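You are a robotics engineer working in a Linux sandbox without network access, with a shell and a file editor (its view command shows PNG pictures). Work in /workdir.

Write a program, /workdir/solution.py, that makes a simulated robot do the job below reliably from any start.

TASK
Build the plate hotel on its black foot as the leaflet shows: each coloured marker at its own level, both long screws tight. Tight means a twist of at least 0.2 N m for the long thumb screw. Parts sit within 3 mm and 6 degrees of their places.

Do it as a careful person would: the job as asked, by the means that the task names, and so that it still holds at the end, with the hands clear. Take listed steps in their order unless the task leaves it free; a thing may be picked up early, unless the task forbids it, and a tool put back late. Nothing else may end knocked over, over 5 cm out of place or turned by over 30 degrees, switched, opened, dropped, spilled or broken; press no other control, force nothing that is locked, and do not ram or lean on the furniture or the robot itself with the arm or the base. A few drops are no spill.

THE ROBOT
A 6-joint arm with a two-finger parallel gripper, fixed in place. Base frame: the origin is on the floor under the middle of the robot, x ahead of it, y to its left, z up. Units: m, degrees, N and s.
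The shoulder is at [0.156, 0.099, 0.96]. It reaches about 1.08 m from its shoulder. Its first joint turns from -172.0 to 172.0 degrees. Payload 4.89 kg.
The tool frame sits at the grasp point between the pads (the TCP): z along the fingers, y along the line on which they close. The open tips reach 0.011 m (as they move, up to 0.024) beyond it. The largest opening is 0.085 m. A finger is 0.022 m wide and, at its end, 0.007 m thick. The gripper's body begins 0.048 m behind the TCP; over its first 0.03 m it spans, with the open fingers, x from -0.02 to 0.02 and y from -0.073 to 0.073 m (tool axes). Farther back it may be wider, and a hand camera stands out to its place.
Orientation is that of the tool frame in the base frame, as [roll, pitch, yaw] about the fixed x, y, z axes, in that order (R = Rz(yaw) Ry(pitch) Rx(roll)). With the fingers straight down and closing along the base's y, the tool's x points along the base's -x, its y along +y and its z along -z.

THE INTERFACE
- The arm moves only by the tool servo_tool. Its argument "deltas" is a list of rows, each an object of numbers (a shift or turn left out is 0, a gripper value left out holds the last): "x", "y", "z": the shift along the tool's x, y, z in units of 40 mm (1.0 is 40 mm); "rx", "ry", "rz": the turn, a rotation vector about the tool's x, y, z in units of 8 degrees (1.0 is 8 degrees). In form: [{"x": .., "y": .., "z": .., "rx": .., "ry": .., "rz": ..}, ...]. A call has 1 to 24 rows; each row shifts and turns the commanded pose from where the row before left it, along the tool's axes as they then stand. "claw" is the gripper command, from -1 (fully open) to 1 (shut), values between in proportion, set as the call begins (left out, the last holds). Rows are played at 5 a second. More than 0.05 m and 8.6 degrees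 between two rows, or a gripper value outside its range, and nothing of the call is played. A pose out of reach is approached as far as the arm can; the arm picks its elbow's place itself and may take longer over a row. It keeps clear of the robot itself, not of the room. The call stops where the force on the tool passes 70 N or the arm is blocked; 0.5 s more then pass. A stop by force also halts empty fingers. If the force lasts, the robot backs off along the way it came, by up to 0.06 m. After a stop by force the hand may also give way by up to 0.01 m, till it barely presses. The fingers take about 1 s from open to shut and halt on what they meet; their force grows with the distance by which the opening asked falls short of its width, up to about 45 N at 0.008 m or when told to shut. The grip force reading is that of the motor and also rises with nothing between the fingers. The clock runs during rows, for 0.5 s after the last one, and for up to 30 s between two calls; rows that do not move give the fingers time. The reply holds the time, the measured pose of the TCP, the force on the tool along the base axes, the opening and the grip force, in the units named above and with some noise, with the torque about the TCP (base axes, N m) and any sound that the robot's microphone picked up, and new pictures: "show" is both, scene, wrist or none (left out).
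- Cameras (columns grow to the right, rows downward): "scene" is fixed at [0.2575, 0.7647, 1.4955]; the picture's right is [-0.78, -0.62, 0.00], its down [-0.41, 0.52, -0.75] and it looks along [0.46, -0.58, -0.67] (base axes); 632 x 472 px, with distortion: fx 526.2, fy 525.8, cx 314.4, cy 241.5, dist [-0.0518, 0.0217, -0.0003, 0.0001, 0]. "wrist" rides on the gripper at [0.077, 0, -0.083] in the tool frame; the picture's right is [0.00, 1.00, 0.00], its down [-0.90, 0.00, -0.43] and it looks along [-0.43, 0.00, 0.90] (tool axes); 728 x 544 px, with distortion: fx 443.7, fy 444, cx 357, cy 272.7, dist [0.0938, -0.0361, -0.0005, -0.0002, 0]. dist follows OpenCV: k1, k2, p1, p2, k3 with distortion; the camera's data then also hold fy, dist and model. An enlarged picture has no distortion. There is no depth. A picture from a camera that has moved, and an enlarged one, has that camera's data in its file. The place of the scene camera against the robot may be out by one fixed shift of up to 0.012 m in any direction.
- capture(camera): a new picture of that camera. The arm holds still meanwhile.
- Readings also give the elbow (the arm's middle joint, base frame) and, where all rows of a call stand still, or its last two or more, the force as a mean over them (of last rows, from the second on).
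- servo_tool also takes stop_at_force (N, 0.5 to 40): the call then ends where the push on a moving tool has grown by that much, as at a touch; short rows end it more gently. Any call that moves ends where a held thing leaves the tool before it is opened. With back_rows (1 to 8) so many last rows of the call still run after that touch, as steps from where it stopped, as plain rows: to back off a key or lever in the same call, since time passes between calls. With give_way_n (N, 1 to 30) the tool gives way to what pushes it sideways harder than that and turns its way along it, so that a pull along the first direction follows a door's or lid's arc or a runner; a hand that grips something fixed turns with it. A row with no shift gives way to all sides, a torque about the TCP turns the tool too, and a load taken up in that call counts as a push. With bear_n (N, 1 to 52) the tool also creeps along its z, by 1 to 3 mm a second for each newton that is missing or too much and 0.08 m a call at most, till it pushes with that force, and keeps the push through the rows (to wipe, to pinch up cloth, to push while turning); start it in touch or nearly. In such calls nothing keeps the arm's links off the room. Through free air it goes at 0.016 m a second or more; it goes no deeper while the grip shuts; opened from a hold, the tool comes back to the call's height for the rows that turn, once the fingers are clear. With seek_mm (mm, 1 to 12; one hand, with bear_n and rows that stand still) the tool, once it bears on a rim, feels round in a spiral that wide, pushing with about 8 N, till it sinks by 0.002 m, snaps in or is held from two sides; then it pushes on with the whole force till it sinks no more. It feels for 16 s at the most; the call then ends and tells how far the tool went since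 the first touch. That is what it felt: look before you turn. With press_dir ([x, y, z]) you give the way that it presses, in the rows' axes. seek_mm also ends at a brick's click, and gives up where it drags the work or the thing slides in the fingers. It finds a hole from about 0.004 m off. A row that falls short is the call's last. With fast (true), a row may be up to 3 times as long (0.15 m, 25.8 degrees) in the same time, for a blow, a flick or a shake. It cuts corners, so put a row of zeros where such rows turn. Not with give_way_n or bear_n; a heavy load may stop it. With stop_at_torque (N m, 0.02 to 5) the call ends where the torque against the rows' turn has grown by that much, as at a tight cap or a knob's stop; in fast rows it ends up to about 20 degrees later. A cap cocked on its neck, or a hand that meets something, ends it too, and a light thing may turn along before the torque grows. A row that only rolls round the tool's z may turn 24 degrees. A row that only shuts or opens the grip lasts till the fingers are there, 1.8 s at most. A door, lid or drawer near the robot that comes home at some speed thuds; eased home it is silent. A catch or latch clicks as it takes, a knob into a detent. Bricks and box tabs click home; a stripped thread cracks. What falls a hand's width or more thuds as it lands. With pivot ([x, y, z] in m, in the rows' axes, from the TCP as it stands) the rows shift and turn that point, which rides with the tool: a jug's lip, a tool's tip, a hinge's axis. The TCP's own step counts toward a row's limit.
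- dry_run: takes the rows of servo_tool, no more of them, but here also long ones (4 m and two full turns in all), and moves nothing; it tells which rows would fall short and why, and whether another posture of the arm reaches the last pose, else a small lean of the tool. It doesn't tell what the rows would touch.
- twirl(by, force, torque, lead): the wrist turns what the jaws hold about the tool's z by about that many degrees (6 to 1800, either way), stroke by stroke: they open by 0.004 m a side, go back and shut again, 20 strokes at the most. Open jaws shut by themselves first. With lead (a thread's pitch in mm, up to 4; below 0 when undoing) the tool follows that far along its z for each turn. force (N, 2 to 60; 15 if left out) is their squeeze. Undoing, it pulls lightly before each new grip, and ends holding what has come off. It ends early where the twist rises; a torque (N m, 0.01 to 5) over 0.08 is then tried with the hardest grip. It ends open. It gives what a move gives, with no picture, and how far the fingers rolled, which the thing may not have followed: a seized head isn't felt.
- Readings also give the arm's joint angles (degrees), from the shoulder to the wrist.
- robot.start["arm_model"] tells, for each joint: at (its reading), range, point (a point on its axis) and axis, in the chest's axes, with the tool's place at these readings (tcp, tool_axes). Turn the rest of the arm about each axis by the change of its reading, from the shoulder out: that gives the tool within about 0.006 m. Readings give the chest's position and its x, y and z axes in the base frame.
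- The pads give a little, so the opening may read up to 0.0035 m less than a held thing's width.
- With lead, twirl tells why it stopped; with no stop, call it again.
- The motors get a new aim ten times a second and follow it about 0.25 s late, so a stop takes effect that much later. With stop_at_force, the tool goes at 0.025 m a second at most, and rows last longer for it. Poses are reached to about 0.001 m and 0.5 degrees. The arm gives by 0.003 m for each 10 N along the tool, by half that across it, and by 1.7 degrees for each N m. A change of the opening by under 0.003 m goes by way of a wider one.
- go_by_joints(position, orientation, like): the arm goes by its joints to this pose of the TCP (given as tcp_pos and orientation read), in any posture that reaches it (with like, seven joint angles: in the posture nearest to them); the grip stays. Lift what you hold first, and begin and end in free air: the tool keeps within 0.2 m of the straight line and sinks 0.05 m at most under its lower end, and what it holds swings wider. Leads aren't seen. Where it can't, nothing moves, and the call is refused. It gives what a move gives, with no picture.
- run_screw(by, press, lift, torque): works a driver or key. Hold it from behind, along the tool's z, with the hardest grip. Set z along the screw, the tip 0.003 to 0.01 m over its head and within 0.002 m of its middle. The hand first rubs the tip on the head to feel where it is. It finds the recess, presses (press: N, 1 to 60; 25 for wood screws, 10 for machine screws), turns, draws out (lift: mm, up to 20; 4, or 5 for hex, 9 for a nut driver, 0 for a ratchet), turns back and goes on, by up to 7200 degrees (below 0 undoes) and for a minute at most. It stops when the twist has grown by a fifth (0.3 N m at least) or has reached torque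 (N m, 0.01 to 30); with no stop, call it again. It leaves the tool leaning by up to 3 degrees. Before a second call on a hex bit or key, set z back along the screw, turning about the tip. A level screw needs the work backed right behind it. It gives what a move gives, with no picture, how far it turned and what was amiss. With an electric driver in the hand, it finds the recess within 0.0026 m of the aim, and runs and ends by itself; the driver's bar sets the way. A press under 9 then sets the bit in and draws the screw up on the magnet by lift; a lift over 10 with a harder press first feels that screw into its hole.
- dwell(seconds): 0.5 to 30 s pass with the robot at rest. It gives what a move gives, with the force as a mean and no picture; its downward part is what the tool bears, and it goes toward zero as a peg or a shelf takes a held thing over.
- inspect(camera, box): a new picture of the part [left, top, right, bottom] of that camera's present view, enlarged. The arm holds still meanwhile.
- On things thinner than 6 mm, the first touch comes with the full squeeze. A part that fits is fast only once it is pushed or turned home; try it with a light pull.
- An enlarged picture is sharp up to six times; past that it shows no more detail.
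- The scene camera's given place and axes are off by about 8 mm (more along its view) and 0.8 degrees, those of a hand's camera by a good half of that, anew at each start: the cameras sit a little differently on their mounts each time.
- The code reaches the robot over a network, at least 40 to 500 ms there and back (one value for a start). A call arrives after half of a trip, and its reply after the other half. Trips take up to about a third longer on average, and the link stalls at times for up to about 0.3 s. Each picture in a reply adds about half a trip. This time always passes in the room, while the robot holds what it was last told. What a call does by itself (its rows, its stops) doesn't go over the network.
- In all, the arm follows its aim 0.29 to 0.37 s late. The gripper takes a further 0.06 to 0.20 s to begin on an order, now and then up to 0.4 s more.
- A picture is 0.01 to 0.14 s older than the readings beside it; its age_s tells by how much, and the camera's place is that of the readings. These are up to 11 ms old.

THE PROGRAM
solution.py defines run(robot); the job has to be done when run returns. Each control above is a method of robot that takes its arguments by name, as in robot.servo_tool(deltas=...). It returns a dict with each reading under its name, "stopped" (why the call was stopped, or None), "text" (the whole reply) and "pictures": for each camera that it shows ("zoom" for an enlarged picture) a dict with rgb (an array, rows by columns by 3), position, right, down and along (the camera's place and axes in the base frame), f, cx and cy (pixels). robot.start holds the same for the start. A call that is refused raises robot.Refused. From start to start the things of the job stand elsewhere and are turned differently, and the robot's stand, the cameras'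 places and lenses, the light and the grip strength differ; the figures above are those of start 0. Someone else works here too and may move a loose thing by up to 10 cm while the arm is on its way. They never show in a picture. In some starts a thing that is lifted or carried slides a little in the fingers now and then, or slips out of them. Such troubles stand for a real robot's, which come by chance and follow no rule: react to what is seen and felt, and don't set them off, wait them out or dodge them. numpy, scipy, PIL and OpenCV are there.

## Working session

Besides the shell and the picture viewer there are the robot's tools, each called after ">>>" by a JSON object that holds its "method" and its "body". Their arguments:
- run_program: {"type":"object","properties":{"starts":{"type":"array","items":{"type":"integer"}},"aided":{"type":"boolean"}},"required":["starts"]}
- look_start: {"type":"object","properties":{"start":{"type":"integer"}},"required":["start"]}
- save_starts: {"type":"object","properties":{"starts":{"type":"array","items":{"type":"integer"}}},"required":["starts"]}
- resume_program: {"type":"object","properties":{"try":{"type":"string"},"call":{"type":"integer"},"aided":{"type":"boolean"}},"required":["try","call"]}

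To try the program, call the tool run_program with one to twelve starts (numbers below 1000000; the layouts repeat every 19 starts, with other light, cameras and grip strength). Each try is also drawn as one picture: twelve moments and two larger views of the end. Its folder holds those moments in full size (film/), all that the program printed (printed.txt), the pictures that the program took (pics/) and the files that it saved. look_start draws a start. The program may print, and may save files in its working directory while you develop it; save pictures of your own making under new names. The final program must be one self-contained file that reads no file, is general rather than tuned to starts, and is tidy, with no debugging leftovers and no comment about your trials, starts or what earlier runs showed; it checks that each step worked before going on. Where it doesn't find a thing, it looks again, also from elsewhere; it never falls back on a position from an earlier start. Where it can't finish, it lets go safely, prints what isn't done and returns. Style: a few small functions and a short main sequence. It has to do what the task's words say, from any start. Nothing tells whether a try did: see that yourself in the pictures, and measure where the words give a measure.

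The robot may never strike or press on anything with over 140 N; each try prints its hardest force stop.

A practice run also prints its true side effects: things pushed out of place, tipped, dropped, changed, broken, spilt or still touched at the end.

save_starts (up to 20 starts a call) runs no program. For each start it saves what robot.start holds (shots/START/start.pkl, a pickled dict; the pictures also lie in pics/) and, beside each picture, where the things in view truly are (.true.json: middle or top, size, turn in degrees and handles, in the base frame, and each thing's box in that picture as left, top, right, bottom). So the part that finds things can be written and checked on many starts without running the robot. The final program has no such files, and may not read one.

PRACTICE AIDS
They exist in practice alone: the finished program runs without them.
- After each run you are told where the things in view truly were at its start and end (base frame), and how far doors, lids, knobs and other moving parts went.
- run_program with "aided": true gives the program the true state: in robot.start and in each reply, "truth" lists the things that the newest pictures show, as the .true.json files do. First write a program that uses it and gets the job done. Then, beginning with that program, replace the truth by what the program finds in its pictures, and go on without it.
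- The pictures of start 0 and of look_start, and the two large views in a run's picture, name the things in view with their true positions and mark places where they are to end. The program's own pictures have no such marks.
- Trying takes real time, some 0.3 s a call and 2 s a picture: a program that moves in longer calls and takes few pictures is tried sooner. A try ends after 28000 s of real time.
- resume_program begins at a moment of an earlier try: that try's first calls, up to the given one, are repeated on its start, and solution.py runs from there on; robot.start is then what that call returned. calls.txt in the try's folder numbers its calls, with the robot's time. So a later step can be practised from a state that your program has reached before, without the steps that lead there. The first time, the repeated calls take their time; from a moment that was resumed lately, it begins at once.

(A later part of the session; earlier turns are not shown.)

```bash
cd /workdir; cat src/1_shapes.py src/2_arm.py
```

```text
"""Builds the plate hotel, guided by the hand camera.

Lengths are in mm and angles in degrees. A pose is a 4x4 matrix. The frame of a stacked part
lies under the middle of its back bar, with x along the bar and y along the shelf arms.
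"""
import re
from collections import namedtuple
from functools import lru_cache
from itertools import islice, product

import cv2
import numpy as np
from numpy.linalg import inv, norm
from scipy.ndimage import map_coordinates
from scipy.spatial import ConvexHull
from scipy.spatial.distance import cdist
from scipy.spatial.transform import Rotation

LEVEL_COLOURS = ("red", "yellow", "green", "blue", "purple")  # the leaflet's order, bottom to top
HUES = dict(red=33, yellow=78, green=167, teal=222, blue=249, purple=292)
BENCH_HEIGHT = 740  # nominal; measured anew on the foot


class Trouble(Exception):
    """A step did not work."""


# ---------------------------------------------------------------- poses

def pose(x=0.0, y=0.0, z=0.0, rx=0.0, ry=0.0, rz=0.0):
    """The pose for a shift and for turns about the fixed x, y and z axes, in that order."""
    matrix = np.eye(4)
    if rx or ry or rz:
        matrix[:3, :3] = Rotation.from_euler("xyz", [rx, ry, rz], degrees=True).as_matrix()
    matrix[:3, 3] = x, y, z
    return matrix


def nudge(step):
    """The pose for a shift and a rotation vector."""
    matrix = np.eye(4)
    matrix[:3, :3] = cv2.Rodrigues(np.radians(step[3:]))[0]
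    matrix[:3, 3] = step[:3]
    return matrix


def offset(start, end):
    """The shift and rotation vector that lead from one pose to another, in the axes of the first."""
    step = inv(start) @ end
    return np.r_[step[:3, 3], Rotation.from_matrix(step[:3, :3]).as_rotvec(degrees=True)]


def moved(matrix, points):
    return np.asarray(points) @ matrix[:3, :3].T + matrix[:3, 3]


def raised(matrix, height):
    return pose(z=height) @ matrix


def backed(tool, distance):
    """A tool pose drawn back that far, as nearly upward as the pads let it."""
    up = (0, 0, 1) - tool[2, 1] * tool[:3, 1]
    return pose(*distance * up / max(norm(up), 0.01)) @ tool


def apart(a, b):
    return norm(a[:3, 3] - b[:3, 3])


def heading(matrix):
    return np.degrees(np.arctan2(matrix[1, 0], matrix[0, 0]))


DOWN = pose(ry=180)


# ---------------------------------------------------------------- shapes

def box(x0, x1, y0, y1, z0, z1):
    return np.array(list(product((x0, x1), (y0, y1), (z0, z1))), float)


def ring(x, y, z, radius, count=16):
    angle = np.arange(count) * 2 * np.pi / count
    return np.c_[x + radius * np.cos(angle), y + radius * np.sin(angle), np.full(count, z)]


def rod(x, y, *profile):
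    """A round body from (height, radius) pairs."""
    return np.vstack([ring(x, y, z, radius) for z, radius in profile])


def pair(corners, axis=0):
    """A body and its mirror image."""
    return [corners, corners * np.where(np.arange(3) == axis, -1, 1)]


# What sets a thing off from its surroundings, the bodies that make up its outline,
# and round marks on it with less and with more of that tone.
Look = namedtuple("Look", "tone bodies spots pits", defaults=((), ()))


class Shape:
    """A union of convex bodies, with its look when upright, tumbled and upside down."""

    def __init__(self, name, bodies, look=None, tumbled=None, inverted=None, spins=(0,)):
        self.name, self.bodies, self.corners = name, bodies, np.vstack(bodies)
        self.planes = [np.unique(ConvexHull(body).equations.round(4), axis=0) for body in bodies]
        self.middle = (self.corners.min(0) + self.corners.max(0)) / 2
        self.look = look or Look(None, bodies)
        self.tumbled = tumbled or self.look
        self.inverted = inverted or self.tumbled
        self.spins = [pose(rz=spin) for spin in spins]  # turns that leave it as it is

    def look_in(self, where):
        return self.look if where[2, 2] > 0.8 else self.tumbled if where[2, 2] > -0.8 else self.inverted

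    def distance(self, points):
        return np.min([(points @ p[:, :3].T + p[:, 3]).max(1) for p in self.planes], 0)

    @lru_cache(None)
    def surface(self):
        points = [self.corners]
        for body, planes in zip(self.bodies, self.planes):
            axes = [np.linspace(a, b, int((b - a) / 5) + 2) for a, b in zip(body.min(0), body.max(0))]
            grid = np.stack(np.meshgrid(*axes), -1).reshape(-1, 3)
            depth = (grid @ planes[:, :3].T + planes[:, 3]).max(1)
            points.append(grid[(depth < 0.05) & (depth > -3)])
        return np.vstack(points)


def tip_reach(opening):
    """How far the fingertips stand beyond the TCP."""
    return np.sqrt(57.5 ** 2 - (opening / 2 - 5.7) ** 2) - 33.3


@lru_cache(None)
def hand(opening):
    """The gripper and its camera in the tool frame; the first six bodies are the fingers."""
    side, tip = opening / 2, tip_reach(opening)
    pad = box(-11, 11, side, side + 7.5, tip - 38, tip)
    link = np.vstack([box(-7, 7, side + 7, side + 12, tip - 6, tip - 5),
                      box(-8, 8, side + 7, side + 19, tip - 42, tip - 41)])
    knuckle = np.vstack([box(-17, 17, side + 1, side + 31, tip - 42, tip - 40), box(-21, 21, 12, 70, -62, -55)])
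    return Shape("hand", pair(pad, 1) + pair(link, 1) + pair(knuckle, 1) + [
        box(-40, 40, -66, 66, -95, -50), rod(0, 0, (-80, 50), (-200, 50)),
        box(-64, -30, -30, 30, -134, -80), box(40, 116, -24, 24, -125, -73)])


SPINS = range(0, 360, 15)
PINS = pair(rod(41, -9, (0, 4), (17, 4), (21, 2)))
FOOT_BODY = [box(-74.6, 74.6, -33.8, 127.4, 0, 5), box(-51, 51, -22, 22, 5, 16), *pair(box(29, 51, 22, 118, 5, 16))]
FOOT = Shape("foot", FOOT_BODY + [pin + (0, 0, 16) for pin in PINS],
             Look("dark", FOOT_BODY, pair(ring(64, -17, 6.5, 4.4)) + pair(ring(64, 113, 6.5, 4.4)),
                  pair(ring(27, 7, 16, 4.2))))
SHELF_BODY = [box(-51, 51, -22, 22, 0, 14), box(-48, -24, -48, -22, 0, 14), *pair(box(29, 51, 22, 52, 0, 14)),
              *pair(box(29, 51, 52, 157, 8, 14)), *pair(box(46, 51, 46, 157, 14, 18))]
HOLES = [*pair(ring(27, 7, 0, 4.3)), *pair(ring(41, -9, 0, 4.5)), ring(-36, -37, 0, 4.5)]  # for screws, pins and marker
SHELF = Shape("shelf", SHELF_BODY,
              Look("white", [body[1::2] for body in SHELF_BODY], [hole + (0, 0, 14) for hole in HOLES]),
              Look("cream", SHELF_BODY), Look("white", [body[::2] for body in SHELF_BODY[:6]], HOLES))
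TAB = pose(-36, -37, 14)  # a marker's place on its shelf
SPACER_BODY = [box(-51, 51, -22, 22, 0, 22), *pair(box(29, 51, 22, 44, 18, 22))]
SPACER = Shape("spacer", SPACER_BODY + [pin + (0, 0, 22) for pin in PINS],
               Look("dark", SPACER_BODY, (), pair(ring(27, 7, 22, 4.2))), Look("dark", SPACER_BODY))
HEAD_BODY = [box(-51, 51, -22, 22, 0, 14)]
HEAD = Shape("head block", HEAD_BODY, Look("teal", HEAD_BODY, pair(ring(27, 7, 14, 4.2))),
             Look("teal", HEAD_BODY), Look("teal", HEAD_BODY, HOLES[:4]))
MARKER_BODY = [rod(0, 0, (0, 7.5), (14, 7.5), (15, 6.6)), rod(0, 0, (-10, 2.8), (-8.5, 4), (0, 4))]
MARKERS = [Shape(f"{colour} marker", MARKER_BODY, Look(colour, MARKER_BODY), spins=SPINS) for colour in LEVEL_COLOURS]
KNOB = rod(0, 0, (6, 12.3), (7, 13), (20, 13), (21, 12.3))
SCREW_BODY = [KNOB, rod(0, 0, (0, 7.5), (6, 7.5)), rod(0, 0, (-180, 2.5), (0, 2.5))]
SCREW = Shape("screw", SCREW_BODY, Look("dark", [KNOB]), Look("dark", SCREW_BODY), spins=SPINS)
TIP_BODY = [rod(0, 0, (-180, 2), (-179, 2.5), (-130, 2.5))]
TIP = Shape("screw tip", TIP_BODY, Look("dark", TIP_BODY))
RACK_BODY = [box(-86, 86, -20, 20, 0, 16), box(-87, 87, -23, 23, 0, 4)]
RACK = Shape("rack", RACK_BODY, Look("dark", RACK_BODY, (), [ring(x, 0, 16, 4.5) for x in range(-66, 67, 33)]))
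STAND_BODY = [box(-50, 50, -20, 20, 0, 50), box(-51, 51, -23, 23, 0, 4)]
STAND = Shape("screw stand", STAND_BODY, Look("dark", STAND_BODY))

# These two are given in the foot's frame.
LEAFLET_BODY = [np.vstack([box(-220, 220, 250, 260, 0, 1), box(-220, 220, 350, 360, 270, 280)])]
LEAFLET = Shape("leaflet", LEAFLET_BODY, Look("cream", LEAFLET_BODY))
WORK_AREA = box(-640, 700, -215, 330, 0, 0)


# ---------------------------------------------------------------- ways to take things

Grasp = namedtuple("Grasp", "pose width opening cost")

# The grasps to build with, more for bringing a thing to a better place, and the stances
# to leave it in on the bench, best first, each with the grasps that lead on from there.
Handling = namedtuple("Handling", "usual makeshift rests")


def grasps(tips, width, turns=(0,), cost=0, at=pose()):
    """Grasps round the origin of a frame, with the fingertips at (lean, ahead, height) for each turn of the hand."""
    return [Grasp(at @ pose(rz=turn) @ pose(-side * ahead, 0, height, ry=side * lean) @ DOWN
                  @ pose(z=-tip_reach(width)), width, width + play, cost + lean / 10 + (12 - play) / 2)
            for (lean, ahead, height), turn, play in product(tips, turns, (12, 6))
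            for side in ((1, -1) if lean else (1,))]


def bar_grasps(leans, width, frames, cost=0):
    """Grasps that reach nearly down to the level of a frame."""
    tips = [(lean, 0, 2 + 11 * np.sin(np.radians(lean))) for lean in leans]
    return [grasp for at in frames for grasp in grasps(tips, width, (0, 180), cost + abs(at[0, 3]) / 5, at)]


def block_handling(thickness, leans, extra=()):
    usual = bar_grasps(leans, 44, [pose(x) for x in (0, -10, 10)])
    slanting = bar_grasps([45], 44, [pose()], 3)
    from_below = bar_grasps((0, 25, 45), 44, [pose(z=thickness, ry=180)], 5)
    edgewise = bar_grasps((0, 25, 45), thickness, [pose(0, y, thickness / 2, rx=9 * y) for y in (-10, 10)], 5)
    rests = [(pose(), usual[:2]), (pose(z=51, ry=90), slanting), (pose(z=51, ry=-90), slanting)]
    return Handling(usual, slanting + from_below + edgewise + list(extra), rests)


BY_ARM = bar_grasps((0, 25, 45), 22, [pose(x, y, rz=90) for x, y in product((-40, 40), (65, 120))])
BY_PIN = [grasp for x in (-41, 41)
          for grasp in grasps([(0, 0, 24), (30, 5, 29.5), (45, 5, 32)], 8, range(0, 360, 30), 5, pose(x, -9))]
RAISING = grasps([(35, -3, 4.7), (45, -2.2, 4.7)], 15)  # these turn a lying marker upright
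TIPPING = grasps([(125, 3, 4.6)], 15)  # and these lay one down that stands on its head
SHIFTING = grasps([(90, 4.5, 13), (90, 4.5, 7.5), (90, 4.5, 0), (90, 2.5, 7.5), (180, 0, 12)], 15)
ENDWISE = [grasp._replace(pose=grasp.pose @ pose(rz=90)) for grasp in grasps([(90, 4, 2.5)], 25, cost=4)]
MARKER_HANDLING = Handling(grasps([(0, 0, 2.5), (20, 0, 6)], 15), RAISING + TIPPING + SHIFTING + ENDWISE,
                           [(pose(z=7.5, ry=90), RAISING), (pose(z=15, ry=180), TIPPING)])
BY_KNOB = [grasp for grasp in grasps([(60, 9, 8.5)], 26) + grasps([(60, 4.5, 11)], 26, cost=20) if grasp.pose[2, 0] > 0]
HANDLING = {SHELF: block_handling(14, (0, 15, 30), BY_ARM), SPACER: block_handling(22, (0, 15, 30, 42), BY_PIN),
            HEAD: block_handling(14, (0, 15, 30)), SCREW: Handling(BY_KNOB, [], []),
            **dict.fromkeys(MARKERS, MARKER_HANDLING)}
# ---------------------------------------------------------------- the arm

SHOULDER = np.array([60.0, 0.0, 960.0])
STRETCH = 806  # from the shoulder to the fourth joint, with the elbow still a little bent


def posture(tool):
    """The arm for a tool pose: its turn, the reach and height of the fourth joint, and the three wrist angles."""
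    wrist = tool[:3, 3] - 242 * tool[:3, 2] - SHOULDER
    turn = np.degrees(np.arctan2(wrist[1], wrist[0]) - np.arcsin(134 / max(norm(wrist[:2]), 134)))
    back = pose(rz=-turn)
    axes = back @ tool @ DOWN
    angles = np.degrees(np.arctan2([axes[0, 2], -axes[1, 2], axes[1, 0]], [axes[2, 2], norm(axes[1, :2]), axes[1, 1]]))
    joint = moved(back, wrist) - moved(pose(ry=angles[0]), (100, 0, 0))
    return np.r_[turn, joint[0], joint[2], angles]


def tool_pose(turn, reach, height, pitch, swing, roll):
    return (pose(*SHOULDER, rz=turn) @ pose(reach, 134, height, ry=pitch) @ pose(100, rx=swing)
            @ pose(z=-242, rz=roll) @ DOWN)


def in_reach(tool):
    _, reach, height, pitch, swing, roll = posture(tool)
    return (reach > 180 and np.hypot(reach, height) <= STRETCH + 0.1
            and -80 < pitch < 55 and abs(swing) < 66 and abs(roll) < 168)


def link_balls(tool):
    """Centres of balls of radius 65 that cover the wrist and the forearm."""
    turn, reach, height, pitch, swing, _ = posture(tool)
    base = pose(*SHOULDER, rz=turn)
    wrist = base @ pose(reach, 0, height, ry=pitch)
    length = np.hypot(reach, height)
    rise = np.arctan2(height, reach) + np.arccos(min((length ** 2 + 425 ** 2 - 392 ** 2) / (850 * length), 1))
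    forearm = np.linspace((reach, 0, height), (425 * np.cos(rise), 0, 425 * np.sin(rise)), 7)
    return np.vstack([moved(base, forearm), moved(wrist, [(0, -15, 0), (0, 65, 0), (-15, 134, 0), (50, 134, 0)]),
                      moved(tool, [(0, 0, -200), (0, 0, -260)])])


def effort(start, end):
    """About how many seconds the arm takes from one tool pose to another."""
    return np.max(np.abs(posture(end) - posture(start)) / (16, 220, 220, 40, 40, 40))


def lifted(tool, height):
    """The posture with the tool at least that high, drawn in as far as the arm's length asks."""
    turn, reach, level, *angles = posture(tool)
    level = min(level + max(height - tool[2, 3], 0), STRETCH - 30)
    return np.r_[turn, min(reach, np.sqrt(STRETCH ** 2 - level ** 2)), level, angles]


def eased(path):
    """The path with its last stretch in ever shorter rows."""
    before = path[max(len(path) - 2, 0)]
    return path[:-1] + [before @ nudge(share * offset(before, path[-1])) for share in (0.55, 0.85, 1)]


def sweep(start, end):
    """Tool poses along an even change of posture, a row apart."""
    count = int(np.ceil(np.max(np.abs(end - start) / (2.6, 40, 40, 6, 6, 7)) - 0.001))
    return [tool_pose(*between) for between in np.linspace(start, end, count + 1)[1:]]


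class Arm:
    """The robot's controls in poses and millimetres."""

    def __init__(self, robot):
        self.robot = robot
        self.read(robot.start)
        self.aim = self.at

    def read(self, reply):
        self.at = pose(*1000 * np.array(reply["tcp_pos"]), *reply["orientation"])
        self.opening = 1000 * reply["opening"]
        return reply

    def follow(self, path, pace=48.0, opening=None, **options):
        """Goes straight from pose to pose, at most pace mm a row. False if the move was stopped."""
        rows = []
        if opening is not None:
            options["claw"] = float(np.clip(1 - opening / 42.5, -1, 1))
        for goal in path:
            whole = offset(self.aim, goal)
            count = int(max(norm(whole[:3]) / pace, norm(whole[3:]) / min(pace / 3, 8.4))) + 1
            stops = [self.aim @ nudge(whole * k / count) for k in range(count + 1)]
            rows += [offset(a, b) / (40, 40, 40, 8, 8, 8) for a, b in zip(stops, stops[1:])]
            self.aim = goal
        for first in range(0, len(rows), 24):
            deltas = [dict(zip(("x", "y", "z", "rx", "ry", "rz"), row.tolist())) for row in rows[first:first + 24]]
            if self.read(self.robot.servo_tool(deltas=deltas, **options))["stopped"]:
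                self.aim = self.at
                return False
        return True

    def settle(self, goal):
        """Creeps to a pose until the readings agree with it."""
        for _ in range(3):
            if not self.follow([goal], 5) or apart(self.at, goal) < 0.5:
                break
            self.aim = self.at
        if apart(self.at, goal) > 3:
            raise Trouble("the arm fell short of its aim")

    def feel(self):
        """Presses lightly down and feels round for a hole."""
        self.read(self.robot.servo_tool(deltas=[{}], bear_n=8, seek_mm=5, press_dir=(-self.at[2, :3]).tolist()))
        self.aim = self.at

    def grip(self, opening):
        self.follow([self.aim], opening=opening)
```

```bash
cd /workdir; cat src/3_vision.py src/4_cell.py
```

```text
# ---------------------------------------------------------------- seeing

FLAT = (8, 8, 0.3, 0.1, 0.1, 8)  # freedoms of a fit: for a thing whose height and tilt are known,
ROUGH = (10, 10, 4, 0.5, 0.5, 10)  # for one that is seen before calibration,
IN_HAND = (1, 0.6, 4, 1, 4, 1)  # for one that may have slid between the pads,
FREE = (6, 6, 6, 8, 8, 8)  # and for one that may lie any way


class View:
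    """A picture of the hand camera. All views share its mount, which calibration refines, and its colour cast."""

    mount = pose(77, 0, -83, ry=-25.5) @ pose(rz=90)
    casts = []

    def __init__(self, picture, tool, opening):
        self.tool, self.tones = tool, {}
        lens = np.array([[picture["f"], 0, picture["cx"]], [0, picture["fy"], picture["cy"]], [0, 0, 1]])
        self.lens = lens * (1.05, 1.05, 1)
        rgb = cv2.undistort(picture["rgb"], lens, np.array(picture["dist"]), None, self.lens).astype(np.float32) + 1
        grey = rgb.mean(2, keepdims=True)
        self.casts.append(np.median((rgb / grey).reshape(-1, 3), 0))
        self.rgb = rgb / np.median(self.casts, 0) / np.median(grey)
        fingers = self.draw([moved(tool, body) for body in hand(round(opening)).bodies[:6]])
        self.clear = cv2.erode(1 - fingers, np.ones((15, 15)), borderValue=0)

    @property
    def eye(self):
        return (self.tool @ self.mount)[:3, 3]

    def project(self, points):
        rays = moved(inv(self.tool @ self.mount), points) @ self.lens.T
        return np.clip(rays[..., :2] / np.maximum(rays[..., 2:], 1), -3000, 3000)

    def ray(self, pixel):
        direction = (self.tool @ self.mount)[:3, :3] @ inv(self.lens) @ np.r_[pixel, 1]
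        return direction / norm(direction)

    def centre(self, height, pixel=(364, 250)):
        """The point at a height that a pixel shows."""
        ray = self.ray(pixel)
        return self.eye + ray * (height - self.eye[2]) / ray[2]

    def draw(self, bodies):
        return paint([self.project(body) for body in bodies], self.rgb.shape[:2])

    def shows(self, points):
        """The share of the points that lie in the free part of the picture."""
        return sample(self.clear, self.project(np.atleast_2d(points)), 0).mean()

    def tone(self, name):
        """How white, how dark, how creamy or how much of a hue each pixel is."""
        if name not in self.tones:
            red, green, blue = self.rgb.transpose(2, 0, 1)
            if name in HUES:
                chroma = (red - green) / 2 ** 0.5 + 1j * (red + green - 2 * blue) / 6 ** 0.5
                chroma = chroma * np.exp(-1j * np.radians(HUES[name]))
                image = np.maximum(chroma.real - 2 * abs(chroma.imag), 0)
            elif name == "cream":
                image = 3 * cv2.GaussianBlur((red - blue) * (green > 0.6), (0, 0), 1)
            else:
                image = np.log(red + green + blue + 1.2) * (1 if name == "white" else -1)
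            self.tones[name] = cv2.GaussianBlur(image.astype(np.float32), (0, 0), 0.7)
        return self.tones[name]

    def patch(self, name):
        """The pixels that have a tone."""
        return (self.tone(name) > dict(dark=-1.05, cream=0.1).get(name, 0.13)) & (self.clear > 0)

    def depth(self, points):
        """For each pixel, the distance to the nearest of the surface points that cover it."""
        depth, pixels = np.full(self.clear.shape, 9999, np.float32), self.project(points).round().astype(int)
        inside = ((pixels >= 0) & (pixels < depth.shape[::-1])).all(1)
        np.minimum.at(depth, tuple(pixels[inside].T[::-1]), norm(points[inside] - self.eye, axis=1))
        return cv2.erode(depth, np.ones((9, 9)))


def paint(polygons, size):
    mask = np.zeros(size, np.uint8)
    for corners in polygons:
        cv2.fillConvexPoly(mask, cv2.convexHull(np.round(corners * 16).astype(np.int32)), 1, shift=4)
    return mask


def sample(image, pixels, order=1):
    return map_coordinates(image, [pixels[..., 1], pixels[..., 0]], order=order)


def outline(look, where, view, hiding=()):
    """Points of a thing's visible outline, and for each the way in the picture in which its tone fades."""
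    cover = view.draw([moved(where, body) for body in look.bodies])
    free = view.clear & (1 - view.draw(hiding))
    points, normals = [], []
    for bodies, sign, outer in ((look.bodies, 1, True), (look.spots, -1, False), (look.pits, 1, False)):
        for body in bodies:
            pixels = view.project(moved(where, body))
            first = cv2.convexHull(pixels.astype(np.float32), returnPoints=False).ravel()
            second = np.roll(first, -1)
            sides = pixels[second] - pixels[first]
            lengths = norm(sides, axis=1) + 1e-9
            run = np.r_[0, np.cumsum(lengths)]
            steps = np.interp(np.arange(1, run[-1], np.clip(run[-1] / 40, 2, 6)), run, np.arange(len(run)))
            side = steps.astype(int)
            along = body[first[side]] + (steps - side)[:, None] * (body[second[side]] - body[first[side]])
            outward = sign * sides[side][:, ::-1] * (1, -1) / lengths[side, None]
            pixels = view.project(moved(where, along))
            keep = sample(free, pixels, 0) > 0
            if outer:
                keep &= sample(cover, pixels + 2.5 * outward, 0) == 0
            points.append(along[keep])
            normals.append(outward[keep])
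    return np.vstack(points), np.vstack(normals)


def edge_offsets(image, pixels, normals, reach):
    """How far along each normal the nearest clear fall of the image lies, and whether there is one."""
    steps = np.arange(-reach - 1, reach + 1.01, 0.25)
    profile = sample(image, pixels[:, None] + steps[:, None] * normals[:, None])
    fall = profile[:, :-6] - profile[:, 6:]
    peak = (fall[:, 1:-1] >= fall[:, :-2]) & (fall[:, 1:-1] >= fall[:, 2:]) & (fall[:, 1:-1] > 0.022)
    merit = peak * np.sqrt(np.abs(fall[:, 1:-1])) / (1 + (steps[4:-4] / reach) ** 2)
    return steps[4:-4][merit.argmax(1)], peak.any(1)


def fit(shape, guess, views, freedom, reach=8, axes=None, calibrate=False, hiding=()):
    """Moves a shape until its outline lies on the edges in the views, looking up to reach pixels away.

    The freedom is the expected error along and about the axes (the base's, at the shape's middle,
    if left out). Returns the pose and the share of the outline that agrees with the pictures.
    """
    axes = pose(*moved(guess, shape.middle)) if axes is None else axes
    spread = np.r_[freedom, np.array([6, 6, 6, 0.5, 0.5, 0.5]) * calibrate] + 1e-4
    nudges = [nudge(step) for step in np.eye(6) * 0.01]
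    look, where, total, agreed = shape.look_in(guess), guess, np.zeros(12), 0
    for span in np.geomspace(reach, 1.5, 6).round(0):
        slopes, misses, found = [], [], []
        for view in views:
            points, normals = outline(look, where, view, hiding)
            pixels = view.project(moved(where, points))
            camera = view.tool @ view.mount
            trials = [axes @ n @ inv(axes) @ where for n in nudges]
            trials += [camera @ inv(n) @ inv(camera) @ where for n in nudges]
            slopes.append(np.stack([((view.project(moved(t, points)) - pixels) * normals).sum(1) for t in trials], 1))
            miss, seen = edge_offsets(view.tone(look.tone), pixels, normals, span)
            misses.append(miss)
            found.append(seen)
        slopes, misses, found = 100 * np.vstack(slopes), np.concatenate(misses), np.concatenate(found)
        if found.sum() < 12:
            return guess, 0.0
        step = np.zeros(12)
        for scale in np.geomspace(span, span / 4, 5):
            weighted = slopes.T * found / (1 + ((misses - slopes @ step) / scale) ** 2) / 4
            step = np.linalg.solve(weighted @ slopes + np.diag(spread ** -2), weighted @ misses - total / spread ** 2)
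        where, total = axes @ nudge(step[:6]) @ inv(axes) @ where, total + step
        if calibrate:
            View.mount = View.mount @ nudge(step[6:])
        agreed = np.mean(found & (abs(misses - slopes @ step) < 1.2))
    return where, agreed


def refit(shape, guess, views, freedom=FLAT, axes=None):
    """The best fit near a guess. An upright marker's stem is left out, as it may be in a hole."""
    hiding = [moved(guess, rod(0, 0, (-12, 6), (-3, 6)))] if shape in MARKERS and guess[2, 2] > 0.9 else ()
    return best(fit(shape, guess, views, freedom, reach, axes, hiding=hiding) for reach in (8, 24))


def best(results):
    """Of (pose, quality) pairs, the one that fits best."""
    return max(results, key=lambda result: result[1], default=(None, 0.0))


def contours(image, floor):
    """The blurred directions of an image's edges, much alike for weak and strong ones."""
    slope = np.dstack(np.gradient(image))
    return cv2.GaussianBlur((slope / (norm(slope, axis=2, keepdims=True) + floor)).astype(np.float32), (0, 0), 1.2)


def matches(shape, view, centre, radius):
    """Likely poses of a shape that stands upright near a point, best first, as (score, pose)."""
    look = shape.look
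    cell, level = 2.5, centre[2] + np.vstack(look.bodies)[:, 2].mean()
    half = int(norm(np.ptp(shape.corners, axis=0)) / 2 / cell) + 8
    line = np.arange(-half - int(radius / cell), half + int(radius / cell) + 1) * cell
    grid = np.stack(np.meshgrid(centre[0] + line, centre[1] + line, level), -1)[:, :, 0]
    pixels = view.project(grid)
    edges = contours(sample(view.tone(look.tone), pixels), 0.03)
    edges *= cv2.erode(sample(view.clear, pixels, 0), np.ones((5, 5)))[..., None]
    turns = [pose(*centre, rz=turn) @ pose(*-shape.middle[:2]) for turn in range(0, 360, 5)]
    scores = []
    for where in turns:
        flat = [view.eye + (body - view.eye) * (level - view.eye[2]) / (body[:, 2:] - view.eye[2])
                for body in (moved(where, body) for body in [*look.bodies, *look.spots])]
        flat = [(body[:, :2] - centre[:2]) / cell + half for body in flat]
        size = (2 * half + 1,) * 2
        mask = paint(flat[:len(look.bodies)], size) > paint(flat[len(look.bodies):], size)
        template = contours(mask.astype(np.float32), 0.03)
        scores.append(cv2.matchTemplate(edges, template, cv2.TM_CCORR) / (template ** 2).sum())
    best, turn = np.max(scores, 0), np.argmax(scores, 0)
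    peaks = np.argwhere((best == cv2.dilate(best, np.ones((9, 9)))) & (best > 0.2))
    hits = [(best[v, u], pose(line[half + u], line[half + v]) @ turns[turn[v, u]]) for v, u in peaks]
    return sorted(hits, key=lambda hit: -hit[0])


# ---------------------------------------------------------------- moving among the things

class Thing:
    def __init__(self, shape, where):
        self.shape, self.pose, self.placed = shape, where, False

    @property
    def middle(self):
        return moved(self.pose, self.shape.middle)

    def surface(self):
        return moved(self.pose, self.shape.surface())


class Cell:
    """The arm, what it holds and what is known of the things on the bench."""

    def __init__(self, robot):
        self.arm, self.things, self.bench = Arm(robot), [], BENCH_HEIGHT
        self.foot = self.sought = self.held = self.grasp = self.in_hand = None

    def all(self, shape):
        return [thing for thing in self.things if thing.shape is shape]

    def loose(self):
        """The stacking parts and markers that are yet to be built in."""
        return [thing for thing in self.things if thing.shape in (SHELF, SPACER, HEAD, *MARKERS) and not thing.placed]

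    def holding(self):
        return self.held is not None and abs(self.arm.opening - self.grasp.width) < 2.5

    def cloud(self, without=None):
        others = [thing for thing in self.things if thing is not self.held and thing is not without]
        return np.vstack([np.zeros((1, 3))] + [thing.surface() for thing in others])

    def gaps(self, shape, where, cloud):
        """Distances from a shape to the points near it; just -1 if it dips into the bench."""
        corners = moved(where, shape.corners)
        if corners[:, 2].min() < self.bench + 0.8:
            return np.array([-1.0])
        near = cloud[((cloud > corners.min(0) - 25) & (cloud < corners.max(0) + 25)).all(1)]
        return np.r_[shape.distance(moved(inv(where), near)), 25]

    def robot_gaps(self, tool, opening, cloud):
        """Distances from the hand and the arm to the points near them; just -1 for a pose out of reach."""
        if not in_reach(tool):
            return np.array([-1.0])
        balls = link_balls(tool)
        tall = cloud[cloud[:, 2] > balls[:, 2].min() - 90]
        return np.r_[self.gaps(hand(round(opening)), tool, cloud), balls[:, 2].min() - self.bench - 65,
                     cdist(balls, tall).min(initial=90) - 65]

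    def room(self, tool, opening, cloud):
        """The least room round the robot and what it holds."""
        gaps = self.robot_gaps(tool, opening, cloud)
        return min(gaps.min(), self.gaps(self.held.shape, tool @ self.in_hand, cloud).min() if self.held else 25)

    def travel(self, goal, opening=None):
        """Goes to a tool pose, over as low a way as leaves room all round."""
        cloud, width = self.cloud(), max(self.arm.opening, opening or 0)
        hanging = -moved(self.arm.aim @ self.in_hand, self.held.shape.corners)[:, 2].min() + self.arm.aim[2, 3] \
            if self.held else 25
        for height in self.bench + 55 + hanging + np.arange(0, 400, 25):
            start, end = (lifted(tool, height) for tool in (self.arm.aim, goal))
            across = sweep(start, end)
            if all(self.room(tool, width, cloud) > 16 for tool in across[:-1]):
                break
        else:
            raise Trouble("there is no free way for the arm")
        path = [self.arm.aim] + sweep(posture(self.arm.aim), start) + across + sweep(end, posture(goal))
        if not self.arm.follow(eased(path), opening=opening):
            raise Trouble("the arm was stopped on its way")

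    def snap(self):
        reply = self.arm.read(self.arm.robot.servo_tool(deltas=[{}], show="wrist"))
        return View(reply["pictures"]["wrist"], self.arm.at, self.arm.opening)

    def look(self, target, distance, unlike=(), slant=0, turn=None):
        """Pictures a point from a free place, as wished if it can be, and unlike the given views."""
        cloud, options = self.cloud(), []
        for lean, yaw, zoom in product(range(-15, 46, 15), range(0, 360, 30), (1, 0.8, 1.3, 1.7)):
            tool = pose(ry=25 - lean, rz=yaw) @ DOWN
            camera = tool @ View.mount
            sight = camera[:3, :3] @ (0, -0.1, 0.995)
            tool[:3, 3] = target - zoom * distance * sight - camera[:3, 3]
            likeness = max([0.85] + [sight @ (target - view.eye) / norm(target - view.eye) for view in unlike])
            turned = 0 if turn is None else abs((yaw - turn + 180) % 360 - 180)
            if in_reach(tool):
                cost = abs(lean - slant) / 8 + turned / 8 + 30 * abs(zoom - 1) + 100 * likeness
                options.append((cost + effort(self.arm.aim, tool), tool, sight))
        others = cloud[norm(cloud - target, axis=1) > 30] - target
        for leeway, (_, tool, sight) in product((10, 0), sorted(options, key=lambda option: option[0])):
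            along = np.clip(-others @ sight, 0, distance)
            if norm(others + along[:, None] * sight, axis=1).min() >= leeway and self.room(tool, 85, cloud) > 20:
                self.travel(tool, None if self.held else 85)
                return self.snap()
        raise Trouble("there is no place to look from")
```

```bash
cd /workdir; cat src/5_finding.py
```

```text
# ---------------------------------------------------------------- finding what stands upright

STOCK = {SHELF: 5, SPACER: 4, HEAD: 1, SCREW: 2, **dict.fromkeys(MARKERS, 1)}


def missing(cell, shape):
    return len(cell.all(shape)) < STOCK.get(shape, 1)


def clashes(cell, shape, where):
    """Whether a shape there would take up the room of a known thing."""
    points = moved(where, shape.surface()[::7])
    return any(np.mean(t.shape.distance(moved(inv(t.pose), points)) < 3) > 0.3 for t in cell.things)


def spot(cell, shape, views, freedom=FLAT):
    """Adds the missing things of a shape that the views show upright on the bench."""
    half_turn = pose(*shape.middle[:2], rz=180) @ pose(*-shape.middle[:2])
    hits = [(score, where, view) for view in views if missing(cell, shape)
            for score, where in matches(shape, view, view.centre(cell.bench), 400)[:14]]
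    doubtful = []
    for _, where, view in sorted(hits, key=lambda hit: -hit[0]):
        if missing(cell, shape) and not clashes(cell, shape, where):
            closer = matches(shape, view, np.r_[moved(where, shape.middle)[:2], cell.bench], 15)[:1]
            where, quality = best(fit(shape, guess @ turn, [view], freedom, 6)
                                  for _, guess in closer for turn in (np.eye(4), half_turn))
            if quality > 0.72 and view.shows(moved(where, np.vstack(shape.look.bodies))) > 0.8:
                if quality < 0.88:
                    doubtful.append((quality, where))
                elif not clashes(cell, shape, where):
                    cell.things.append(Thing(shape, where))
    for _, where in sorted(doubtful, key=lambda item: -item[0]):
        if missing(cell, shape) and not clashes(cell, shape, where):
            cell.things.append(Thing(shape, where))


def find_foot(cell):
    """Finds the foot, and with it the leaflet behind it; returns the views taken."""
    views = []
    for x, y in ((720, -40), (650, 200), (650, -280), (800, -40), (550, -40)):
        views.append(cell.look(np.array([x, y, cell.bench]), 620, views[3:]))
        spot(cell, FOOT, views[-1:], ROUGH)
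        if cell.all(FOOT):
            cell.foot = cell.all(FOOT)[0]
            cell.things.append(Thing(LEAFLET, cell.foot.pose))
            return views
    raise Trouble("the foot was not found")


def overview(cell, shift=0, slant=0):
    """Pictures of the whole bench from high up."""
    places = [moved(cell.foot.pose, (x + shift, 0, 0)) for x in (470, 170, -130, -420)]
    places.sort(key=lambda place: place[1], reverse=cell.arm.at[1, 3] > cell.foot.pose[1, 3])
    return [cell.look(place, 620, slant=slant) for place in places]


def calibrate(cell, far):
    """Fits the camera's mount and the foot to views from all round; returns the close ones."""
    close = [cell.look(moved(cell.foot.pose, (0, -20, 16)), 290, slant=slant, turn=turn)
             for turn, slant in ((-90, 30), (0, 45), (90, 30), (150, 0))]
    views = close + [view for view in far if view.shows(cell.foot.middle)]
    where, quality = fit(FOOT, cell.foot.pose, views, (10, 10, 5, 0, 0, 3), 24, calibrate=True)
    where, quality = fit(FOOT, pose(*where[:3, 3], rz=heading(where)), views, (1, 1, 1, 0, 0, 1), 3, calibrate=True)
    print("   calibrated", p6(where), round(quality, 2))  # DEV
    if quality < 0.7:
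        raise Trouble("the views of the foot do not agree")
    cell.foot.pose, cell.bench = where, where[2, 3]
    cell.things = [cell.foot, Thing(LEAFLET, where)]
    return close


def find_rack(cell, views):
    """Adds the markers' rack, which stands before the foot."""
    place = moved(cell.foot.pose, (0, -120, 0))
    hits = [hit for view in views if missing(cell, RACK) and view.shows(place)
            for hit in matches(RACK, view, place, 130)]
    where, quality = best(refit(RACK, guess, views) for _, guess in sorted(hits, key=lambda hit: -hit[0])[:3])
    if quality > 0.5:
        cell.things.append(Thing(RACK, where))


def find_stand(cell, views, freedom=FLAT):
    """Adds the screw stand, and takes both of its holes to hold a screw."""
    if missing(cell, STAND):
        spot(cell, STAND, views, freedom)
        cell.things += [Thing(SCREW, stand.pose @ pose(x, 0, 185)) for stand in cell.all(STAND) for x in (-30, 30)]


def close_views(cell, target, distance, count):
    views = []
    for _ in range(count):
        views.append(cell.look(target, distance, views, 30 * bool(views)))
    return views


def screw_is_at(cell, where):
    found, quality = refit(SCREW, where, close_views(cell, where[:3, 3], 300, 2), (2, 2, 2, 0.5, 0.5, 2))
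    print("   screw_is_at", offset(where, found), round(quality, 2))  # DEV
    return quality > 0.5 and apart(found, where) < 8


# ---------------------------------------------------------------- finding the markers

def blobs(view, colour):
    """The middles and areas of the patches of a colour in a view."""
    _, _, stats, middles = cv2.connectedComponentsWithStats(view.patch(colour).astype(np.uint8))
    return [(middle, area) for middle, area in zip(middles[1:], stats[1:, 4]) if area > 25]


def marker_places(cell, colour, views):
    """Where the views show patches of a marker's colour and size, nearest to the foot first."""
    places = []
    for view in views:
        for middle, area in blobs(view, colour):
            place = view.centre(cell.bench + 14, middle)
            size = area * (norm(place - view.eye) / view.lens[0, 0]) ** 2
            if 90 < size < 560 and all(norm(place - other) > 30 for other in places):
                places.append(place)
    return sorted(places, key=lambda place: norm(place - cell.foot.middle))


def sockets(cell):
    """The poses of a marker in each hole of the rack."""
    return [rack.pose @ pose(x, 0, 16) for rack in cell.all(RACK) for x in range(-66, 67, 33)]


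def marker_pose(cell, shape, place, views):
    """The pose and the fit of a marker that two or more views show near a place."""
    rays = {}
    for view in views:
        patches = [middle for middle, area in blobs(view, shape.look.tone) if area > 120 and view.shows(place)]
        if patches:
            rays[view] = view.ray(min(patches, key=lambda middle: norm(middle - view.project(place))))
    if min((a @ b for a, b in product(rays.values(), repeat=2)), default=1) > 0.92:
        return None, 0.0
    across = {view: np.eye(3) - np.outer(ray, ray) for view, ray in rays.items()}
    middle = np.linalg.solve(sum(across.values()), sum(a @ view.eye for view, a in across.items()))
    cloud, results = cell.cloud(), []
    for lean, turn in [(0, 0), (180, 0), *product((45, 90), range(0, 360, 45))]:
        where, quality = fit(shape, pose(*middle, ry=lean, rz=turn) @ pose(z=-6), list(rays), (4, 4, 4, 25, 25, 25), 6)
        axis = where[:3, 2]
        lean, turn = np.degrees([np.arccos(np.clip(axis[2], -1, 1)), np.arctan2(axis[1], axis[0])])
        lean = lean if 12 < lean % 90 < 78 else 90 * round(lean / 90)
        where = pose(*moved(where, (0, 0, 6)), ry=lean, rz=turn) @ pose(z=-6)
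        over_bench = moved(where, shape.corners)[:, 2].min() - cell.bench
        where = raised(where, -over_bench) if -3 < over_bench < 1 else where
        resting = abs(over_bench) < 3 or (over_bench > 0 and cell.gaps(shape, where, cloud).min() < 3)
        results.append((where, quality - 0.3 * (not resting)))
    for socket in sockets(cell) + [shelf.pose @ TAB for shelf in cell.all(SHELF)]:
        if norm(moved(socket, (0, 0, 7.5)) - middle) < 6:
            where, quality = refit(shape, socket, list(rays))
            results.append((where, quality + 0.15))
    return best(results)


def find_marker(cell, shape, far, close):
    """Adds a marker, taking close views of it where those at hand do not do."""
    for place in marker_places(cell, shape.look.tone, far + close)[:3]:
        where, quality = marker_pose(cell, shape, place, close)
        fresh = []
        while quality < 0.8 and len(fresh) < 3:
            fresh.append(cell.look(place, 220, fresh, 30))
            where, quality = best([(where, quality), marker_pose(cell, shape, place, fresh)])
        close += fresh
        print("   marker", shape.name, where is not None and p6(where), round(quality, 2), len(fresh))  # DEV
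        if quality > 0.6:
            cell.things.append(Thing(shape, where))
            return


# ---------------------------------------------------------------- finding what has fallen

def evidence(cell, tone, views, points):
    """How well the views agree that a yet unknown thing of a tone fills each of the points."""
    alike = np.vstack([np.zeros(3)] + [thing.surface() for thing in cell.things if thing.shape.tumbled.tone == tone])
    cloud, total = cell.cloud(), 0
    for view in views:
        depth, pixels = view.depth(cloud), view.project(points)
        unexplained = view.draw([moved(cell.foot.pose, WORK_AREA)]) * (view.depth(alike) >= np.minimum(depth + 5, 9000))
        vote = np.where(view.patch(tone), 0.2 + 0.8 * unexplained, -1.5) * view.clear
        total = total + sample(vote, pixels, 0) * (norm(points - view.eye, axis=-1) < sample(depth, pixels, 0) + 4)
    return total


def search(cell, shape, views, region, pitch):
    """Different poses, best first, in which a shape fills the room that the views leave for it in a region."""
    low, high = np.r_[region.min(0)[:2], cell.bench], np.r_[region.max(0)[:2], cell.bench + 280]
    grid = np.stack(np.meshgrid(*map(np.arange, low, high, [pitch] * 3), indexing="ij"), -1)
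    field = evidence(cell, shape.tumbled.tone, views, grid)
    random, solid = np.random.default_rng(0), Shape("", shape.tumbled.bodies)
    body = random.choice(solid.surface(), 160)
    rim = body + random.choice(ring(0, 0, 0, 20), 160)
    probes = np.vstack([body, rim[solid.distance(rim) > 8][:60]]) - shape.middle

    def scores(places, turns):
        points = places[:, None] + probes @ turns.as_matrix().transpose(0, 2, 1)
        values = map_coordinates(field, ((points - low) / pitch).T, order=1, cval=-len(views))
        return values[:160].mean(0) - RIM * np.maximum(values[160:], 0).mean(0)

    count, odds = 40000, np.clip(field.ravel(), 0.001, CLIP) ** 4
    turns = Rotation.from_euler("zxz", random.random((count, 3)) * 360, degrees=True)
    places = random.choice(grid.reshape(-1, 3), count, p=odds / odds.sum()) - turns.apply(random.choice(probes, count))
    score = scores(places, turns)
    for size in np.geomspace(14, 1.5, 100):
        keep = np.argsort(-score)[:int(8 * size ** 2) + 60]
        places, turns, score = places[keep], turns[keep], score[keep]
        steps = random.normal(0, size / 2, (2, len(keep), 3))
        tried = places + steps[0], Rotation.from_rotvec(steps[1], degrees=True) * turns
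        new = scores(*tried)
        better = new > score
        places[better], turns[better], score[better] = tried[0][better], tried[1][better], new[better]
    found = []
    for index in np.argsort(-score):
        where = nudge(np.r_[places[index], turns[index].as_rotvec(degrees=True)]) @ pose(*-shape.middle)
        if score[index] > 0.1 and all(norm(offset(other, where)) > 12 for other in found):
            found.append(where)
    global TOP; TOP = score.max()  # DEV
    return found

RIM, CLIP = 0.8, 9


def settled(cell, shape, where, quality):
    """A fitted pose, laid flat if it nearly is, and its quality, less if the thing could not rest there."""
    flat = pose(*where[:2, 3], cell.bench, rz=heading(where))
    if abs(moved(where, shape.corners) - moved(flat, shape.corners)).max() < 2.5:
        return flat, quality + 0.05
    points = moved(where, shape.surface())
    gap = min(points[:, 2].min() - cell.bench, cdist(points[::3], cell.cloud()[::3]).min() - 3)
    return where, quality - 0.3 * (abs(gap) > 4)


def examine(cell, shape, views, place):
    """The pose and the fit of a thing that close views show near a place, lying any way."""
    guesses = search(cell, shape, views, place + box(-190, 190, -190, 190, 0, 0), 4)
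    middle = shape.bodies[0].mean(0)
    flips = [pose(*middle, *turn) @ pose(*-middle) for turn in 180 * np.eye(3)]
    guesses = guesses[:10] + [guess @ flip for guess in guesses[:3] for flip in flips]
    global RES; RES = [settled(cell, shape, *fit(shape, guess, views, FREE, 10)) for guess in guesses]
    return best(RES)


def find_stray(cell, shape, far):
    """Adds a thing that may lie any way, after a close look at the likely places. False if there is none."""
    looked = []
    for rough in search(cell, shape, far, moved(cell.foot.pose, WORK_AREA), 7):
        place = moved(rough, shape.middle)
        if len(looked) < 2 and all(norm(place - other) > 120 for other in looked):
            looked.append(place)
            views = close_views(cell, place, 370, 4)
            where, quality = examine(cell, shape, views, place)
            print(f"   [{len(LOG.log)}] stray", shape.name, place, where is not None and p6(where), round(quality, 2))  # DEV
            if quality > 0.45:
                cell.things.append(Thing(shape, where))
                return True
    return False


def survey(cell, far, close):
    """Adds all things that are not known; looks from other places while any is missing."""
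    for shift, slant in ((0, 0), (130, 30), (-100, -15)):
        views = overview(cell, shift, slant) if shift else far
        find_stand(cell, views)
        find_rack(cell, views + close)
        for shape in STOCK:
            if shape in MARKERS and missing(cell, shape):
                find_marker(cell, shape, views, close)
            while shape not in MARKERS and missing(cell, shape) and find_stray(cell, shape, views):
                pass
        print("   survey: missing", [shape.name for shape in STOCK if missing(cell, shape)])  # DEV
        if not any(missing(cell, shape) for shape in STOCK):
            return
```

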